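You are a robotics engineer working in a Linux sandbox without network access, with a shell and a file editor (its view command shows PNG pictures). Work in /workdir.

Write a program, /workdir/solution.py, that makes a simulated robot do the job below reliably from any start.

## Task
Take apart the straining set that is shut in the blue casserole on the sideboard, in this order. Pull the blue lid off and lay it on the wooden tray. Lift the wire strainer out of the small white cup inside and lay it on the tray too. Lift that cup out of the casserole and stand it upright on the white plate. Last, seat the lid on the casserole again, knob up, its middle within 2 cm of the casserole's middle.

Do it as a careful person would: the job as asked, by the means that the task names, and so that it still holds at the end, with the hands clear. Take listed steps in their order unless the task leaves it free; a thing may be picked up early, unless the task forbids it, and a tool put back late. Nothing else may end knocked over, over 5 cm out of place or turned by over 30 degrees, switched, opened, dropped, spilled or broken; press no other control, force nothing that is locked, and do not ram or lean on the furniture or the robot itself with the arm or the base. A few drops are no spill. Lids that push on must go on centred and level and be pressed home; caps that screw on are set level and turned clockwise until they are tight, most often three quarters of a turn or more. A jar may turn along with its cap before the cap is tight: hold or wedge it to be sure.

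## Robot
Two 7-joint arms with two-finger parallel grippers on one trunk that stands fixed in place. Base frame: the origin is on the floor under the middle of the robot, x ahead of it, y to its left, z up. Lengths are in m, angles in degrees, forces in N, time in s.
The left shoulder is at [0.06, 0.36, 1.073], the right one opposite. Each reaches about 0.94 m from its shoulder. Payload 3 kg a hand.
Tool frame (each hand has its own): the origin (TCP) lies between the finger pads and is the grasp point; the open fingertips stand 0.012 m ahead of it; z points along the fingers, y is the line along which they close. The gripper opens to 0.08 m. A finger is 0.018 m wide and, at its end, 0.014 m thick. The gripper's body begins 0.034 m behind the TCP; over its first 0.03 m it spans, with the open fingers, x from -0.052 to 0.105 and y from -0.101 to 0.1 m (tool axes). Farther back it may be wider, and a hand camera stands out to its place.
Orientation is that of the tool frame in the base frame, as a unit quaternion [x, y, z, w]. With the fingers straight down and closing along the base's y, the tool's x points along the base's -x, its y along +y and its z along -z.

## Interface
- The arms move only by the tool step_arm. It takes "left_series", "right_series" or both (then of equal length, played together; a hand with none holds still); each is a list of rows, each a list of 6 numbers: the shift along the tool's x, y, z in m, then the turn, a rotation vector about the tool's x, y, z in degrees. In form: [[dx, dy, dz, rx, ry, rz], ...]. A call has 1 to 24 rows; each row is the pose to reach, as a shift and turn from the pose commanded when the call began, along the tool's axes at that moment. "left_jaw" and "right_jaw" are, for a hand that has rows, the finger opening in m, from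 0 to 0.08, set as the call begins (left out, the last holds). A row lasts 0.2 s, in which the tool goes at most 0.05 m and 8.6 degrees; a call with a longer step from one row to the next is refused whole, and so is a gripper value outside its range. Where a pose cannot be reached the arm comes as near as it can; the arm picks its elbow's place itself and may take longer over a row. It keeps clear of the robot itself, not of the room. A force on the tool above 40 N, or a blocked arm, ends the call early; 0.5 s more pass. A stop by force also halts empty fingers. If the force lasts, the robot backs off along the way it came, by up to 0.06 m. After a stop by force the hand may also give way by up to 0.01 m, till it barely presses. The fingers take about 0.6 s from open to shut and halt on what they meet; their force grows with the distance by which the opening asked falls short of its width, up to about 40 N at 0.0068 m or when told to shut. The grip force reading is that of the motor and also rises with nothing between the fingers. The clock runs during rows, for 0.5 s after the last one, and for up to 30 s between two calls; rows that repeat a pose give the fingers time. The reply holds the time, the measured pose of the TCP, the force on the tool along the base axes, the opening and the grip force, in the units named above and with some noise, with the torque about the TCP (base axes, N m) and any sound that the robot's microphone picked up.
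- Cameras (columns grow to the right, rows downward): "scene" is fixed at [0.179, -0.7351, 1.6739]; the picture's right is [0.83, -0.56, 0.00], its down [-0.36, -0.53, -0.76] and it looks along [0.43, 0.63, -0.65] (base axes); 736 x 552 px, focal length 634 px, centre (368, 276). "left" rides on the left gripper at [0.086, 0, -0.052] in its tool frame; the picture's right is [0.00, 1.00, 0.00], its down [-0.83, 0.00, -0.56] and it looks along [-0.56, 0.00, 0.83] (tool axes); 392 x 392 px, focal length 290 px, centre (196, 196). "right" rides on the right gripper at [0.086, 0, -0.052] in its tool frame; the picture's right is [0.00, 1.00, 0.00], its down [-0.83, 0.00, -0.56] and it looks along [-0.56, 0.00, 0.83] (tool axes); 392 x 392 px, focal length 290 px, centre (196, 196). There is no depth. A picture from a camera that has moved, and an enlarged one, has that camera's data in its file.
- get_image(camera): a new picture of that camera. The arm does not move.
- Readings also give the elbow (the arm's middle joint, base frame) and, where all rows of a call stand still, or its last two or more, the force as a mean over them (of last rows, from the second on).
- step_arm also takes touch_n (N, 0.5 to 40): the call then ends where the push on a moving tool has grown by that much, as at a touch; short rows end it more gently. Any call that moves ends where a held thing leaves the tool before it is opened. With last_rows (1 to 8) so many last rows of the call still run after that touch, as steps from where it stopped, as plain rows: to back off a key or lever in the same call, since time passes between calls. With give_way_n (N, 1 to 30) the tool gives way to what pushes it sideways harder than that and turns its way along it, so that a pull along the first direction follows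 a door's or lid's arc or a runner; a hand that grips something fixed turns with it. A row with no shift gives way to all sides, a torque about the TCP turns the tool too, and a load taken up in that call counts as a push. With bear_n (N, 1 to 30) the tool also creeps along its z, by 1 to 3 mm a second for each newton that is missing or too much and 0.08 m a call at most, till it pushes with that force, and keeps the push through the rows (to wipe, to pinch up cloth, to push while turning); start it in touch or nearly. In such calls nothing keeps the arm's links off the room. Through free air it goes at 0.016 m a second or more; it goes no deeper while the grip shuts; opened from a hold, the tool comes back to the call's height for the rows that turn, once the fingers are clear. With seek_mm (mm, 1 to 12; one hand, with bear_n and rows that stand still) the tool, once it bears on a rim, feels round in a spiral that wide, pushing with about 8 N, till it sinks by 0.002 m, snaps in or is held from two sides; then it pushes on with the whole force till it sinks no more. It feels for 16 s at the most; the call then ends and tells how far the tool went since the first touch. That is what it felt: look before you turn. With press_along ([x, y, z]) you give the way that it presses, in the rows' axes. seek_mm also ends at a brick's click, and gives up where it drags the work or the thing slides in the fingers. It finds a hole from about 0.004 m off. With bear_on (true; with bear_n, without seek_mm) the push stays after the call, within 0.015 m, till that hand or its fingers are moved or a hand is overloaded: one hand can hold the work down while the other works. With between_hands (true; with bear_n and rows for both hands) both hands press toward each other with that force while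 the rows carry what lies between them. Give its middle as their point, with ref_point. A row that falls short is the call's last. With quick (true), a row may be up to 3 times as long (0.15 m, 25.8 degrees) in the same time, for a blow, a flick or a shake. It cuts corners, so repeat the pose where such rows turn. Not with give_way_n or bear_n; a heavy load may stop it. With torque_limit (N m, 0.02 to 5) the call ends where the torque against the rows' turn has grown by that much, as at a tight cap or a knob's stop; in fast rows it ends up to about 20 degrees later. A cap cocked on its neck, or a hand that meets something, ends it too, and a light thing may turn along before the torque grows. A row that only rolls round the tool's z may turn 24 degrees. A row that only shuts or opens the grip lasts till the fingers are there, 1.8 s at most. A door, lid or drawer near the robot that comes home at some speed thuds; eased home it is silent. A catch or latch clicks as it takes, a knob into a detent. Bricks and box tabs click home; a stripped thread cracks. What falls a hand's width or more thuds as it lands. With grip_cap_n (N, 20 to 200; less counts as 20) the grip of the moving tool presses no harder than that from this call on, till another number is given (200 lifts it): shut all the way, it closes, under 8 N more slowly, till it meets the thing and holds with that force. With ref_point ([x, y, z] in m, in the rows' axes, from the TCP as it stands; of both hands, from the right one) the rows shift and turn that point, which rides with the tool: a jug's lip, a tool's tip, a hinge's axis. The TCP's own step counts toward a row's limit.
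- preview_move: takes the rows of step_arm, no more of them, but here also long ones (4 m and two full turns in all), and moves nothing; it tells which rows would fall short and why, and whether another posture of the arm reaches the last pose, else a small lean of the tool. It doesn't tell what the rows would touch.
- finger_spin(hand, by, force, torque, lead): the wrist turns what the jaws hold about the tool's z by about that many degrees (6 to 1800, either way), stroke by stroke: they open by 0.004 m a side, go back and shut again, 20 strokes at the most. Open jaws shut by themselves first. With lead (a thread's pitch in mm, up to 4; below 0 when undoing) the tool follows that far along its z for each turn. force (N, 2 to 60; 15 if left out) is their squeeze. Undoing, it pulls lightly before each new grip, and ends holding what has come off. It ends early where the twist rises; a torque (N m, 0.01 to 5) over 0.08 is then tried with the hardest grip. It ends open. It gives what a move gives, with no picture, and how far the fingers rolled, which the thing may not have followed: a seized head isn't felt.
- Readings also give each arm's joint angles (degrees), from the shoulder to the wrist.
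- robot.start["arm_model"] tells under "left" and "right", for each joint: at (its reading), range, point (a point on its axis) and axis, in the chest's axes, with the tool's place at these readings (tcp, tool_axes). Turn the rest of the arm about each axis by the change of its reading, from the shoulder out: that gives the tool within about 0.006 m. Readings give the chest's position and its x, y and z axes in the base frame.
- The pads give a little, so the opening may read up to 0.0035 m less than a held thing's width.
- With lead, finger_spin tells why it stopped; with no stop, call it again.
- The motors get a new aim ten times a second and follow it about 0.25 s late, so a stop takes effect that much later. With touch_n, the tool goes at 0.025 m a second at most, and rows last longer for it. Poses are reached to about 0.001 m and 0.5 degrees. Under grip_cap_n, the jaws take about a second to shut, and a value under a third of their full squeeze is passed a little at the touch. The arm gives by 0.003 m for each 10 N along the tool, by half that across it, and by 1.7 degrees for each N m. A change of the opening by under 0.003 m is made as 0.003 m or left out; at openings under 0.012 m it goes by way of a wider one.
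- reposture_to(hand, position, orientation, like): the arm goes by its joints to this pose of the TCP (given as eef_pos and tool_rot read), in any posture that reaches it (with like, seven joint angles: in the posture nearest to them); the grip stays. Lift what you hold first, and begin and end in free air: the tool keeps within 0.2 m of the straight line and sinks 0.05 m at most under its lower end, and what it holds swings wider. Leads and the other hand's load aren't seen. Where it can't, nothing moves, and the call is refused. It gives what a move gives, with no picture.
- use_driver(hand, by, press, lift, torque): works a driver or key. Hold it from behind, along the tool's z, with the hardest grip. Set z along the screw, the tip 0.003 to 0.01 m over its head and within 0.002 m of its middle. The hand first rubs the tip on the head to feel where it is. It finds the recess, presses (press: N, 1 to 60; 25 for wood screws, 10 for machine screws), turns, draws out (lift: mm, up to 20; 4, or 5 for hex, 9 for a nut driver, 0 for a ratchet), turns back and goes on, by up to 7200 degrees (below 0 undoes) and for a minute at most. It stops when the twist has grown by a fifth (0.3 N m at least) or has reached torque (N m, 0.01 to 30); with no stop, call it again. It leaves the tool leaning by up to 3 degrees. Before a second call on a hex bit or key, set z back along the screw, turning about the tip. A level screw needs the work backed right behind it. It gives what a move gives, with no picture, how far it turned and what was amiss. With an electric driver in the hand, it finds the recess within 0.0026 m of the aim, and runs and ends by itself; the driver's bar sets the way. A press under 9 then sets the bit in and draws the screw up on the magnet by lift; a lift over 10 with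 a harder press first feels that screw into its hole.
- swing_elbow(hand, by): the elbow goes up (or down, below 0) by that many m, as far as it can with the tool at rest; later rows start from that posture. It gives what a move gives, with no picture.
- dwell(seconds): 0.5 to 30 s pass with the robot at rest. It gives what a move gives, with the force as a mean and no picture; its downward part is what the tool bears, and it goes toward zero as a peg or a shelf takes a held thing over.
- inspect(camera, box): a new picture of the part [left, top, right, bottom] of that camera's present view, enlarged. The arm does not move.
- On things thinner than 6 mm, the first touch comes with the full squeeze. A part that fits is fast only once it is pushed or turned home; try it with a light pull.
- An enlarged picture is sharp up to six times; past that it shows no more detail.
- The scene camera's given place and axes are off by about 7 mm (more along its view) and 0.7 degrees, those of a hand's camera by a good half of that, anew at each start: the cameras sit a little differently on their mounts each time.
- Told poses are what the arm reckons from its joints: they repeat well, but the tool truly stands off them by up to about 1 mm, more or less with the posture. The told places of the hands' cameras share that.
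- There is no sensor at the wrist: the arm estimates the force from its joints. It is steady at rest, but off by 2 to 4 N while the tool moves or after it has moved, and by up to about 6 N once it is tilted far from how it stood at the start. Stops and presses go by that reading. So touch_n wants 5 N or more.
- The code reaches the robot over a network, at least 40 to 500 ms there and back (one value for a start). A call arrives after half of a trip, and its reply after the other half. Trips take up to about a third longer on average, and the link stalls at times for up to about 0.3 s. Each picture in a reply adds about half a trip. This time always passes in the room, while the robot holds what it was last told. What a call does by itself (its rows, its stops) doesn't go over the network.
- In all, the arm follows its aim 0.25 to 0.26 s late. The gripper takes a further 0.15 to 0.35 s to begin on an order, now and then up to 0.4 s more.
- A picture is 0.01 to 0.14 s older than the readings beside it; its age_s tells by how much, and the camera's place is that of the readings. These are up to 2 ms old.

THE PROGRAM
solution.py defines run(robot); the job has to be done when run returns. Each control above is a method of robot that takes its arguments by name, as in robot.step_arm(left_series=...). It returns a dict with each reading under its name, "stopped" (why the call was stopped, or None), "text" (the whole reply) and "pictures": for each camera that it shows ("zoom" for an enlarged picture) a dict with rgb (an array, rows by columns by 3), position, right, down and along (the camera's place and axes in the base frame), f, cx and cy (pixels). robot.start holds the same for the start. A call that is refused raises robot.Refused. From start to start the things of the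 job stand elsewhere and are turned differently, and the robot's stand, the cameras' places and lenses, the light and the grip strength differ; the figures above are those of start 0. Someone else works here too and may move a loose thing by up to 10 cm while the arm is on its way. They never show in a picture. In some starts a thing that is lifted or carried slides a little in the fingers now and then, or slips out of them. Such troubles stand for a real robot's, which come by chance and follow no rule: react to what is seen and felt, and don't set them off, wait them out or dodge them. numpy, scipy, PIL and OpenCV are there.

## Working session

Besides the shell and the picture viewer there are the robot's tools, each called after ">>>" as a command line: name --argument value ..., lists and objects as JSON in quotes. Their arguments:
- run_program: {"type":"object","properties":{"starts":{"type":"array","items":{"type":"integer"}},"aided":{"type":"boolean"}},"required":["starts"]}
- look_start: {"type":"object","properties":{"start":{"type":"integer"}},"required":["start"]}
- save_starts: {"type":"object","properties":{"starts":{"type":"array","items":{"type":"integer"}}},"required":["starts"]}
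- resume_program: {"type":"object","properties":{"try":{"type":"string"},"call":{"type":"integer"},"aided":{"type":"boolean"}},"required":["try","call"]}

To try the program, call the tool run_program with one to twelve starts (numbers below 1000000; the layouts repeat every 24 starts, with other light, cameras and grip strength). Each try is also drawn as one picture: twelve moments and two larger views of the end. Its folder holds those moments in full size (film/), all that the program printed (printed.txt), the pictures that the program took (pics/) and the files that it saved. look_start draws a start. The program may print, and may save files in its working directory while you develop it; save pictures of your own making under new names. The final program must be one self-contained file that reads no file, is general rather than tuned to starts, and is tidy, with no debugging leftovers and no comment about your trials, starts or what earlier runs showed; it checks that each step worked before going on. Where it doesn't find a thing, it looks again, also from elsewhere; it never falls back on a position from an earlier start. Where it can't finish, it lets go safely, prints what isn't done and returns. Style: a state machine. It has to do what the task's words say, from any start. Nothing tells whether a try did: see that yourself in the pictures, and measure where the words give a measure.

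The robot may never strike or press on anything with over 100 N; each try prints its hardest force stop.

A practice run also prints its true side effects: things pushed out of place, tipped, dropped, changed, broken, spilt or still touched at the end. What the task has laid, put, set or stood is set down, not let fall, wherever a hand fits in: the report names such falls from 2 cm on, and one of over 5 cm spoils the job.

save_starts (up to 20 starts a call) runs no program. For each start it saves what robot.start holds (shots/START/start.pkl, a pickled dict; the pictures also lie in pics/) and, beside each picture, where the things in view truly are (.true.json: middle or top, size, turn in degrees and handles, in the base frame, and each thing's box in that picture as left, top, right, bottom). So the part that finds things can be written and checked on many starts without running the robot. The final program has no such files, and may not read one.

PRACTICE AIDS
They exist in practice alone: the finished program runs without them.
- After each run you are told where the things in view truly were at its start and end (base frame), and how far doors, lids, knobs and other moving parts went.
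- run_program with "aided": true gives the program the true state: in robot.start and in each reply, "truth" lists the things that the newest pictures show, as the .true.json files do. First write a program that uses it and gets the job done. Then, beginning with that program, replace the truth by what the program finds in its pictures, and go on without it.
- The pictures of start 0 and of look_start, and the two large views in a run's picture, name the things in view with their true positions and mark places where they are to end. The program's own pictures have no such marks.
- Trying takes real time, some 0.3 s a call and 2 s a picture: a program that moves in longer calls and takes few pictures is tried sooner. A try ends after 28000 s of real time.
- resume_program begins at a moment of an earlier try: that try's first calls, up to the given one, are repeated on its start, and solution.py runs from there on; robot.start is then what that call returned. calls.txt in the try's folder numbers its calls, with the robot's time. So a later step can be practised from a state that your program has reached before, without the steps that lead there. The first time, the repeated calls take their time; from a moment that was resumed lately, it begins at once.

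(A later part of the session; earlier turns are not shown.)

```bash
cd /workdir; cat runs/006_start1/printed.txt | tail -20; cat runs/006_start20/printed.txt | tail; ls runs/006_start20; grep -v "get_image" runs/006_start20/log.txt | cut -c1-230 | head -120
```

```text
calls.txt
film
film.png
log.txt
pics
printed.txt
solution.py
== SURVEY lay the lid on the tray t=0
  LOCATE lid views [0, 1, 2] r 0.80 () {'sliding': True, 'rough': True} -> ok [0.6054 0.1234 0.9335 | 0.0 0.0 0.0] score 1.03 sup 0.52 seen 1.20 true [0.603, 0.118, 0.954] [0.924, 0.985] tilt 0 err 2.4 5.4 0.9s
  LOCATE plate views [0, 1, 2] r 0.80 () {'sliding': True, 'rough': True} -> ok [0.3981 0.2940 0.8400 | 0.0 0.0 0.0] score 1.86 sup 0.66 seen 1.17 true [0.384, 0.281, 0.83] [0.82, 0.841] tilt 0 err 14.1 13.0 0.3s
  LOCATE tray views [0, 1, 2] r 0.80 () {'sliding': True, 'rough': True} -> ok [1.0115 -0.2334 0.8200 | 44.5 0.0 0.0] score 1.59 sup 0.60 seen 0.95 true [0.973, -0.249, 0.851] [0.82, 0.882] tilt 0 err 38.5 15.6 1.1s
== CALIBRATE lay the lid on the tray t=0
  #4 t6.4 right rows 12 {} pos [0.2609, -0.3037, 1.2519] F [-0.6, -1.9, 2.6] w 0.0801 g 0 J6,7 [93.2, -56.0] 
  #5 t8.5 left rows 5 {} pos [0.3419, 0.3047, 1.0447] F [1.0, 0.7, 0.5] w 0.0801 g 0 J6,7 [70.2, -2.4] 
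  #8 t11.2 right rows 4 {} pos [0.2964, -0.319, 1.253] F [-0.5, -1.7, 1.2] w 0.0801 g 0 J6,7 [86.1, -42.6] 
  #9 t13.9 left rows 9 {} pos [0.5898, 0.1743, 1.131] F [-0.5, 0.7, 0.0] w 0.0801 g 0 J6,7 [76.4, -50.7] 
  #11 t16.8 left rows 8 {} pos [0.5569, 0.1439, 1.1292] F [-0.2, 0.8, 0.0] w 0.0801 g 0 J6,7 [78.2, 0.4] 
  #13 t19.8 left rows 8 {} pos [0.5583, 0.1006, 1.1291] F [-0.2, 0.7, 0.4] w 0.0801 g 0 J6,7 [76.3, 50.9] 
  #16 t23.8 left rows 11 {} pos [0.3181, 0.337, 1.253] F [1.1, 0.1, 1.6] w 0.0801 g 0 J6,7 [81.8, -24.2] 
  #17 t28.2 right rows 14 {} pos [0.7878, -0.1839, 1.1399] F [0.6, -1.6, 1.0] w 0.0801 g 0 J6,7 [76.8, 27.7] 
  #19 t31.4 right rows 6 {} pos [0.81, -0.3385, 1.1368] F [-1.4, -1.9, 1.2] w 0.0801 g 0 J6,7 [77.2, -26.2] 
  #22 t36.1 right rows 14 {} pos [0.5521, 0.1316, 1.1292] F [0.8, -2.5, 2.4] w 0.0801 g 0 J6,7 [87.9, 54.7] 
  #24 t39.0 right rows 8 {} pos [0.5663, 0.0871, 1.1295] F [-1.9, -1.1, 1.9] w 0.0801 g 0 J6,7 [89.9, 4.0] 
  #26 t42.0 right rows 8 {} pos [0.6072, 0.0718, 1.1294] F [-1.7, -0.3, 1.8] w 0.0801 g 0 J6,7 [90.1, -45.8] 
  LOCATE lid views [4] r 0.06 () {'sliding': True} -> ok [0.6206 0.1371 0.9335 | 0.0 0.0 0.0] score 0.98 sup 0.94 seen 0.40 true [0.603, 0.118, 0.954] [0.924, 0.985] tilt 0 err 17.6 19.1 0.2s
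  LOCATE lid views [5] r 0.06 () {'sliding': True} -> MISS [0.6057 0.1237 0.9335 | 0.0 0.0 0.0] score 1.19 sup 0.48 seen 1.00 true [0.603, 0.118, 0.954] [0.924, 0.985] tilt 0 err 2.7 5.7 0.1s
  LOCATE lid views [6] r 0.06 () {'sliding': True} -> MISS [0.6024 0.1242 0.9335 | 0.0 0.0 0.0] score 1.18 sup 0.44 seen 1.00 true [0.603, 0.118, 0.954] [0.924, 0.985] tilt 0 err -0.6 6.2 0.1s
  LOCATE lid views [7] r 0.06 () {'sliding': True} -> MISS [0.5991 0.1195 0.9335 | 0.0 0.0 0.0] score 1.22 sup 0.49 seen 1.00 true [0.603, 0.118, 0.954] [0.924, 0.985] tilt 0 err -3.9 1.5 0.1s
  LOCATE lid views [12] r 0.06 () {'sliding': True} -> MISS [0.6046 0.1222 0.9335 | 0.0 0.0 0.0] score 1.14 sup 0.51 seen 1.00 true [0.603, 0.118, 0.954] [0.924, 0.985] tilt 0 err 1.6 4.2 0.1s
  LOCATE lid views [13] r 0.06 () {'sliding': True} -> MISS [0.6024 0.1187 0.9335 | 0.0 0.0 0.0] score 1.15 sup 0.55 seen 1.00 true [0.603, 0.118, 0.954] [0.924, 0.985] tilt 0 err -0.6 0.7 0.1s
  LOCATE lid views [14] r 0.06 () {'sliding': True} -> MISS [0.5993 0.1195 0.9335 | 0.0 0.0 0.0] score 1.15 sup 0.50 seen 1.00 true [0.603, 0.118, 0.954] [0.924, 0.985] tilt 0 err -3.7 1.5 0.1s
  LOCATE lid views [15] r 0.06 () {'sliding': True} -> ok [0.6193 0.1369 0.9335 | 0.0 0.0 0.0] score 1.03 sup 0.79 seen 1.00 true [0.603, 0.118, 0.954] [0.924, 0.985] tilt 0 err 16.3 18.9 0.1s
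  LOCATE plate views [3] r 0.06 () {'sliding': True} -> MISS [0.3827 0.2856 0.8400 | 0.0 0.0 0.0] score 1.96 sup 0.65 seen 1.00 true [0.384, 0.281, 0.83] [0.82, 0.841] tilt 0 err -1.3 4.6 0.1s
  LOCATE plate views [13] r 0.06 () {'sliding': True} -> ok [0.3839 0.2855 0.8400 | 0.0 0.0 0.0] score 1.54 sup 0.83 seen 0.38 true [0.384, 0.281, 0.83] [0.82, 0.841] tilt 0 err -0.1 4.5 0.1s
  LOCATE plate views [14] r 0.06 () {'sliding': True} -> MISS [0.3842 0.2865 0.8400 | 0.0 0.0 0.0] score 1.28 sup 0.50 seen 0.53 true [0.384, 0.281, 0.83] [0.82, 0.841] tilt 0 err 0.2 5.5 0.1s
!! TROUBLE calibrate Trouble('the plate is not where it first seemed to be')
== RECOVER lay the lid on the tray t=42
== SURVEY lay the lid on the tray t=42
  #29 t45.4 left rows 1 {} pos [0.3144, 0.3354, 1.2497] F [0.8, -0.7, 1.8] w 0.0801 g 0 J6,7 [82.9, -24.8] 
  #30 t48.8 right rows 13 {} pos [0.3133, -0.3362, 1.2492] F [-0.9, 0.1, 1.6] w 0.0801 g 0 J6,7 [83.7, -39.8] 
  LOCATE lid views [16, 17, 18] r 0.80 () {'sliding': True, 'rough': True} -> ok [0.6100 0.1253 0.9335 | 0.0 0.0 0.0] score 1.17 sup 0.86 seen 2.00 true [0.603, 0.118, 0.954] [0.924, 0.985] tilt 0 err 7.0 7.3 0.4s
  LOCATE plate views [16, 17, 18] r 0.80 () {'sliding': True, 'rough': True} -> ok [0.3860 0.2883 0.8400 | 0.0 0.0 0.0] score 2.09 sup 1.00 seen 1.22 true [0.384, 0.281, 0.83] [0.82, 0.841] tilt 0 err 2.0 7.3 0.3s
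  LOCATE tray views [16, 17, 18] r 0.80 () {'sliding': True, 'rough': True} -> ok [0.9803 -0.2443 0.8200 | 41.8 0.0 0.0] score 1.59 sup 0.67 seen 1.39 true [0.973, -0.249, 0.851] [0.82, 0.882] tilt 0 err 7.3 4.7 1.1s
== CALIBRATE lay the lid on the tray t=49
  #34 t54.2 right rows 6 {} pos [0.261, -0.3029, 1.2532] F [-0.2, -1.2, 1.8] w 0.0801 g 0 J6,7 [94.4, -62.3] 
  #35 t56.3 left rows 6 {} pos [0.3287, 0.3, 1.045] F [-1.1, 0.0, 0.6] w 0.0801 g 0 J6,7 [71.5, 2.7] 
  #38 t58.9 right rows 4 {} pos [0.2978, -0.319, 1.2522] F [-0.8, -1.9, -0.1] w 0.0801 g 0 J6,7 [86.9, -48.4] 
  #39 t61.7 left rows 9 {} pos [0.5943, 0.1751, 1.13] F [-0.1, -0.8, -0.3] w 0.0801 g 0 J6,7 [76.1, -51.2] 
  #41 t64.7 left rows 8 {} pos [0.5618, 0.1458, 1.1303] F [0.0, 0.5, -0.5] w 0.0801 g 0 J6,7 [79.0, 0.1] 
  #43 t67.6 left rows 8 {} pos [0.5625, 0.1016, 1.1296] F [-0.6, 0.6, 0.7] w 0.0801 g 0 J6,7 [75.9, 50.3] 
  #46 t71.7 left rows 11 {} pos [0.3149, 0.3346, 1.2524] F [1.5, -0.4, 1.2] w 0.0801 g 0 J6,7 [83.5, -18.4] 
  #47 t75.8 right rows 13 {} pos [0.769, -0.1593, 1.139] F [-1.1, 0.5, 2.0] w 0.0801 g 0 J6,7 [77.6, 44.6] 
  #49 t79.2 right rows 9 {} pos [0.7975, -0.3835, 1.137] F [-0.6, -0.6, 0.7] w 0.0801 g 0 J6,7 [77.2, -35.5] 
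  #52 t81.3 left rows 1 {} pos [0.3194, 0.3417, 1.2502] F [1.0, 0.0, 0.7] w 0.0801 g 0 J6,7 [82.8, -15.5] 
  #53 t86.0 right rows 15 {} pos [0.5357, 0.1371, 1.1191] F [-1.8, -0.3, 1.9] w 0.0801 g 0 J6,7 [79.1, 62.4] 
  #55 t89.7 right rows 8 {} pos [0.5703, 0.0915, 1.1303] F [-0.4, -1.4, 2.1] w 0.0801 g 0 J6,7 [92.4, 8.8] 
  #57 t92.6 right rows 8 {} pos [0.6123, 0.0502, 1.1219] F [-1.7, -0.5, 2.0] w 0.0801 g 0 J6,7 [81.4, -43.7] 
  LOCATE lid views [20] r 0.06 () {'sliding': True} -> ok [0.6206 0.1371 0.9335 | 0.0 0.0 0.0] score 1.03 sup 0.97 seen 0.40 true [0.603, 0.118, 0.954] [0.924, 0.985] tilt 0 err 17.6 19.1 0.1s
  LOCATE lid views [21] r 0.06 () {'sliding': True} -> MISS [0.6057 0.1235 0.9335 | 0.0 0.0 0.0] score 1.20 sup 0.49 seen 1.00 true [0.603, 0.118, 0.954] [0.924, 0.985] tilt 0 err 2.7 5.5 0.1s
  LOCATE lid views [22] r 0.06 () {'sliding': True} -> MISS [0.6029 0.1252 0.9335 | 0.0 0.0 0.0] score 1.15 sup 0.39 seen 1.00 true [0.603, 0.118, 0.954] [0.924, 0.985] tilt 0 err -0.1 7.2 0.1s
  LOCATE lid views [23] r 0.06 () {'sliding': True} -> MISS [0.5995 0.1193 0.9335 | 0.0 0.0 0.0] score 1.21 sup 0.46 seen 1.00 true [0.603, 0.118, 0.954] [0.924, 0.985] tilt 0 err -3.5 1.3 0.1s
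  LOCATE lid views [28] r 0.06 () {'sliding': True} -> MISS [0.6038 0.1221 0.9335 | 0.0 0.0 0.0] score 1.11 sup 0.46 seen 1.00 true [0.603, 0.118, 0.954] [0.924, 0.985] tilt 0 err 0.8 4.1 0.1s
  LOCATE lid views [29] r 0.06 () {'sliding': True} -> MISS [0.6036 0.1170 0.9335 | 0.0 0.0 0.0] score 1.15 sup 0.52 seen 1.00 true [0.603, 0.118, 0.954] [0.924, 0.985] tilt 0 err 0.6 -1.0 0.1s
  LOCATE lid views [30] r 0.06 () {'sliding': True} -> MISS [0.5979 0.1213 0.9335 | 0.0 0.0 0.0] score 1.12 sup 0.50 seen 1.00 true [0.603, 0.118, 0.954] [0.924, 0.985] tilt 0 err -5.1 3.3 0.1s
  LOCATE lid views [31] r 0.06 () {'sliding': True} -> ok [0.6204 0.1373 0.9335 | 0.0 0.0 0.0] score 0.91 sup 0.85 seen 0.74 true [0.603, 0.118, 0.954] [0.924, 0.985] tilt 0 err 17.4 19.3 0.1s
  LOCATE plate views [19] r 0.06 () {'sliding': True} -> MISS [0.3830 0.2857 0.8400 | 0.0 0.0 0.0] score 1.94 sup 0.55 seen 1.00 true [0.384, 0.281, 0.83] [0.82, 0.841] tilt 0 err -1.0 4.7 0.1s
  LOCATE plate views [29] r 0.06 () {'sliding': True} -> ok [0.3840 0.2852 0.8400 | 0.0 0.0 0.0] score 1.52 sup 0.78 seen 0.38 true [0.384, 0.281, 0.83] [0.82, 0.841] tilt 0 err -0.0 4.2 0.1s
  LOCATE plate views [30] r 0.06 () {'sliding': True} -> MISS [0.3248 0.2446 0.8400 | 0.0 0.0 0.0] score 1.25 sup 0.38 seen 0.40 true [0.384, 0.281, 0.83] [0.82, 0.841] tilt 0 err -59.2 -36.4 0.1s
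!! TROUBLE calibrate Trouble('the plate is not where it first seemed to be')
== RECOVER lay the lid on the tray t=93
== SURVEY lay the lid on the tray t=93
  #60 t96.8 left rows 6 {} pos [0.3346, 0.4002, 1.2365] F [0.9, 0.4, 0.2] w 0.0801 g 0 J6,7 [85.4, 7.2] 
  #61 t100.2 right rows 13 {} pos [0.2898, -0.3157, 1.251] F [-1.0, -1.3, 0.9] w 0.0801 g 0 J6,7 [94.1, -69.5] 
  LOCATE lid views [32, 33, 34] r 0.80 () {'sliding': True, 'rough': True} -> ok [0.6044 0.1218 0.9335 | 0.0 0.0 0.0] score 1.07 sup 0.71 seen 1.93 true [0.603, 0.118, 0.954] [0.924, 0.985] tilt 0 err 1.4 3.8 0.5s
  LOCATE plate views [32, 33, 34] r 0.80 () {'sliding': True, 'rough': True} -> ok [0.3813 0.2859 0.8400 | 0.0 0.0 0.0] score 2.04 sup 0.88 seen 1.65 true [0.384, 0.281, 0.83] [0.82, 0.841] tilt 0 err -2.7 4.9 0.3s
  LOCATE tray views [32, 33, 34] r 0.80 () {'sliding': True, 'rough': True} -> ok [1.0145 -0.2114 0.8200 | 42.3 0.0 0.0] score 1.71 sup 0.75 seen 0.72 true [0.973, -0.249, 0.851] [0.82, 0.882] tilt 0 err 41.5 37.6 1.1s
== CALIBRATE lay the lid on the tray t=100
  #65 t104.9 right rows 3 {} pos [0.2599, -0.3029, 1.2523] F [0.8, -2.3, 2.0] w 0.0801 g 0 J6,7 [100.2, -79.8] 
  #66 t107.1 left rows 6 {} pos [0.3253, 0.2981, 1.0452] F [1.0, -0.4, 0.1] w 0.0801 g 0 J6,7 [72.2, 7.5] 
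  #69 t109.8 right rows 4 {} pos [0.2961, -0.3181, 1.2522] F [-2.4, -1.4, 1.4] w 0.0801 g 0 J6,7 [92.8, -65.1] 
  #70 t112.5 left rows 9 {} pos [0.5905, 0.1717, 1.1293] F [0.6, -0.1, 0.3] w 0.0801 g 0 J6,7 [76.2, -52.0] 
  #72 t115.4 left rows 8 {} pos [0.5562, 0.1428, 1.1293] F [0.7, -0.2, -0.6] w 0.0801 g 0 J6,7 [78.4, 0.2] 
  #74 t118.3 left rows 8 {} pos [0.5571, 0.098, 1.1301] F [-1.0, 0.2, 0.2] w 0.0801 g 0 J6,7 [76.4, 50.3] 
  #77 t122.2 left rows 10 {} pos [0.3186, 0.3406, 1.2515] F [2.1, -0.2, 2.0] w 0.0801 g 0 J6,7 [84.6, -10.0] 
  #78 t126.1 right rows 14 {} pos [0.7906, -0.1665, 1.1379] F [-0.8, -1.1, 1.1] w 0.0801 g 0 J6,7 [82.2, 37.3] 
  #80 t128.6 right rows 6 {} pos [0.8132, -0.3216, 1.1369] F [-1.8, -0.9, 1.7] w 0.0801 g 0 J6,7 [81.4, -15.2] 
  #83 t133.2 right rows 14 {} pos [0.5545, 0.1301, 1.1298] F [-0.4, -1.1, 2.9] w 0.0801 g 0 J6,7 [90.6, 64.3] 
  #85 t136.2 right rows 8 {} pos [0.5653, 0.0877, 1.1301] F [-0.2, -0.6, 0.7] w 0.0801 g 0 J6,7 [94.7, 14.0] 
  #87 t139.2 right rows 8 {} pos [0.6065, 0.0689, 1.129] F [-1.7, -0.5, 0.9] w 0.0801 g 0 J6,7 [95.9, -36.3] 
  LOCATE lid views [36] r 0.06 () {'sliding': True} -> ok [0.6204 0.1370 0.9335 | 0.0 0.0 0.0] score 1.03 sup 0.97 seen 0.40 true [0.603, 0.118, 0.954] [0.924, 0.985] tilt 0 err 17.4 19.0 0.1s
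  LOCATE lid views [37] r 0.06 () {'sliding': True} -> MISS [0.6058 0.1236 0.9335 | 0.0 0.0 0.0] score 1.19 sup 0.54 seen 1.00 true [0.603, 0.118, 0.954] [0.924, 0.985] tilt 0 err 2.8 5.6 0.1s
  LOCATE lid views [38] r 0.06 () {'sliding': True} -> MISS [0.6017 0.1225 0.9335 | 0.0 0.0 0.0] score 1.19 sup 0.51 seen 1.00 true [0.603, 0.118, 0.954] [0.924, 0.985] tilt 0 err -1.3 4.5 0.1s
  LOCATE lid views [39] r 0.06 () {'sliding': True} -> MISS [0.5995 0.1194 0.9335 | 0.0 0.0 0.0] score 1.22 sup 0.46 seen 1.00 true [0.603, 0.118, 0.954] [0.924, 0.985] tilt 0 err -3.5 1.4 0.1s
  LOCATE lid views [44] r 0.06 () {'sliding': True} -> MISS [0.6043 0.1223 0.9335 | 0.0 0.0 0.0] score 1.14 sup 0.49 seen 1.00 true [0.603, 0.118, 0.954] [0.924, 0.985] tilt 0 err 1.3 4.3 0.1s
  LOCATE lid views [45] r 0.06 () {'sliding': True} -> MISS [0.6026 0.1180 0.9335 | 0.0 0.0 0.0] score 1.14 sup 0.52 seen 1.00 true [0.603, 0.118, 0.954] [0.924, 0.985] tilt 0 err -0.4 -0.0 0.1s
  LOCATE lid views [46] r 0.06 () {'sliding': True} -> MISS [0.5988 0.1196 0.9335 | 0.0 0.0 0.0] score 1.16 sup 0.54 seen 1.00 true [0.603, 0.118, 0.954] [0.924, 0.985] tilt 0 err -4.2 1.6 0.1s
  LOCATE lid views [47] r 0.06 () {'sliding': True} -> ok [0.6209 0.1376 0.9335 | 0.0 0.0 0.0] score 0.82 sup 0.78 seen 0.61 true [0.603, 0.118, 0.954] [0.924, 0.985] tilt 0 err 17.9 19.6 0.1s
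  LOCATE plate views [35] r 0.06 () {'sliding': True} -> MISS [0.3828 0.2856 0.8400 | 0.0 0.0 0.0] score 1.95 sup 0.67 seen 1.00 true [0.384, 0.281, 0.83] [0.82, 0.841] tilt 0 err -1.2 4.6 0.1s
  LOCATE plate views [43] r 0.06 () {'sliding': True} -> ok [0.3978 0.2933 0.8400 | 0.0 0.0 0.0] score 1.26 sup 0.78 seen 0.60 true [0.384, 0.281, 0.83] [0.82, 0.841] tilt 0 err 13.8 12.3 0.1s
  LOCATE plate views [45] r 0.06 () {'sliding': True} -> ok [0.3843 0.2850 0.8400 | 0.0 0.0 0.0] score 1.56 sup 0.83 seen 0.40 true [0.384, 0.281, 0.83] [0.82, 0.841] tilt 0 err 0.3 4.0 0.1s
  LOCATE plate views [46] r 0.06 () {'sliding': True} -> MISS [0.3843 0.2856 0.8400 | 0.0 0.0 0.0] score 1.29 sup 0.53 seen 0.53 true [0.384, 0.281, 0.83] [0.82, 0.841] tilt 0 err 0.3 4.6 0.1s
  LOCATE tray views [36] r 0.06 () {'sliding': True} -> ok [1.0150 -0.2110 0.8200 | 42.3 0.0 0.0] score 1.83 sup 0.83 seen 0.50 true [0.973, -0.249, 0.851] [0.82, 0.882] tilt 0 err 42.0 38.0 0.1s
  LOCATE tray views [40] r 0.06 () {'sliding': True} -> ok [1.0151 -0.2109 0.8200 | 42.4 0.0 0.0] score 1.82 sup 0.83 seen 0.50 true [0.973, -0.249, 0.851] [0.82, 0.882] tilt 0 err 42.1 38.1 0.2s
  LOCATE tray views [41] r 0.06 () {'sliding': True} -> ok [0.9897 -0.2547 0.8200 | 41.9 0.0 0.0] score 1.72 sup 0.92 seen 0.42 true [0.973, -0.249, 0.851] [0.82, 0.882] tilt 0 err 16.7 -5.7 0.1s
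  LOCATE tray views [42] r 0.06 () {'sliding': True} -> ok [0.9980 -0.2232 0.8200 | 41.8 0.0 0.0] score 1.65 sup 0.68 seen 0.48 true [0.973, -0.249, 0.851] [0.82, 0.882] tilt 0 err 25.0 25.8 0.1s
  LOCATE tray views [47] r 0.06 () {'sliding': True} -> ok [1.0149 -0.2111 0.8200 | 42.3 0.0 0.0] score 1.83 sup 0.85 seen 0.50 true [0.973, -0.249, 0.851] [0.82, 0.882] tilt 0 err 41.9 37.9 0.1s
  mounts {'scene': '[-0.0035 0.0206 -0.0182 | 0.4 0.1 0.2]', 'left': '[-0.0000 0.0000 0.0000 | -0.0 0.0 -0.0]', 'right': '[-0.0058 -0.0050 -0.0058 | -0.0 -0.3 0.4]'}
  layout {'lid': '[0.6036 0.1144 0.9335 | 0.0 0.0 0.0]', 'casserole': '[0.6036 0.1144 0.9310 | 0.0 0.0 0.0]', 'plate': '[0.3829 0.2745 0.8400 | 0.0 0.0 0.0]', 'tray': '[0.9932 -0.2352 0.8200 | 41.7 0.0 0.0]', 'cup': '[0.6036 0.114
== LOOK lay the lid on the tray t=139
  #90 t143.5 left rows 1 {} pos [0.3159, 0.336, 1.2527] F [0.4, 0.7, -0.1] w 0.0801 g 0 J6,7 [85.0, -10.6] 
  #91 t147.3 right rows 15 {} pos [0.7697, -0.186, 1.1375] F [-2.6, -1.9, 2.4] w 0.0801 g 0 J6,7 [78.2, 39.2] 
  #93 t149.9 right rows 6 {} pos [0.7891, -0.3422, 1.1381] F [-0.3, -1.4, 1.1] w 0.0801 g 0 J6,7 [77.6, -13.5] 
  LOCATE tray views [48, 49] r 0.12 () {} -> ok [0.9782 -0.2489 0.8200 | 41.6 0.0 0.0] score 1.73 sup 0.64 seen 1.00 true [0.973, -0.249, 0.851] [0.82, 0.882] tilt 0 err 5.2 0.1 0.3s
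  #95 t154.2 right rows 13 {} pos [0.2972, -0.3189, 1.2491] F [-0.3, -1.5, 0.4] w 0.0801 g 0 J6,7 [101.7, -80.2] 
  #96 t156.8 left rows 9 {} pos [0.5893, 0.1657, 1.1301] F [-0.9, 0.5, 0.5] w 0.0801 g 0 J6,7 [76.5, -53.1] 
  #98 t159.8 left rows 8 {} pos [0.5554, 0.1358, 1.1295] F [-0.2, 0.2, -0.6] w 0.0801 g 0 J6,7 [78.4, -0.9] 
  #100 t162.7 left rows 8 {} pos [0.5554, 0.0912, 1.1302] F [-1.3, 0.5, -0.2] w 0.0801 g 0 J6,7 [76.8, 48.4] 
  LOCATE lid views [50, 51, 52] r 0.12 () {} -> MISS [0.6022 0.1228 0.9401 | 0.2 -0.8 0.0] score 1.39 sup 0.63 seen 3.00 true [0.603, 0.118, 0.954] [0.924, 0.985] tilt 0 err -0.8 4.8 0.3s
  #102 t167.3 left rows 15 {} pos [0.5724, 0.2285, 1.2592] F [0.4, 0.7, 0.6] w 0.0801 g 0 J6,7 [93.5, -55.3] 
  #104 t170.2 left rows 8 {} pos [0.4951, 0.1637, 1.2584] F [0.5, 1.3, -0.5] w 0.0801 g 0 J6,7 [96.4, 6.4] 
  #106 t173.1 left rows 8 {} pos [0.4967, 0.0628, 1.2596] F [0.5, 0.9, 0.1] w 0.0801 g 0 J6,7 [93.2, 58.8] 
  LOCATE lid views [53, 54, 55] r 0.27 () {} -> ok [0.6014 0.1240 0.9397 | 0.1 -0.7 -1.1] score 1.53 sup 0.72 seen 3.00 true [0.603, 0.118, 0.954] [0.924, 0.985] tilt 0 err -1.6 6.0 0.4s
  #108 t177.9 left rows 15 {} pos [0.5858, 0.1736, 1.136] F [0.3, -0.4, 0.1] w 0.0801 g 0 J6,7 [76.5, -52.1] 
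  #110 t180.8 left rows 8 {} pos [0.5537, 0.1448, 1.136] F [-1.8, 0.8, -0.1] w 0.0801 g 0 J6,7 [79.9, 0.1] 
  #112 t183.7 left rows 8 {} pos [0.5535, 0.1011, 1.1354] F [-0.3, -0.6, -0.3] w 0.0801 g 0 J6,7 [76.6, 49.5] 
  LOCATE lid views [56, 57, 58] r 0.03 () {} -> MISS [0.6022 0.1232 0.9394 | 0.1 -1.3 -0.4] score 1.40 sup 0.65 seen 3.00 true [0.603, 0.118, 0.954] [0.924, 0.985] tilt 0 err -0.8 5.2 10.4s
  #114 t193.7 left rows 15 {} pos [0.5728, 0.2282, 1.2567] F [1.3, -0.2, -1.2] w 0.0801 g 0 J6,7 [93.2, -56.7] 
```

View /workdir/runs/006_start4/film.png

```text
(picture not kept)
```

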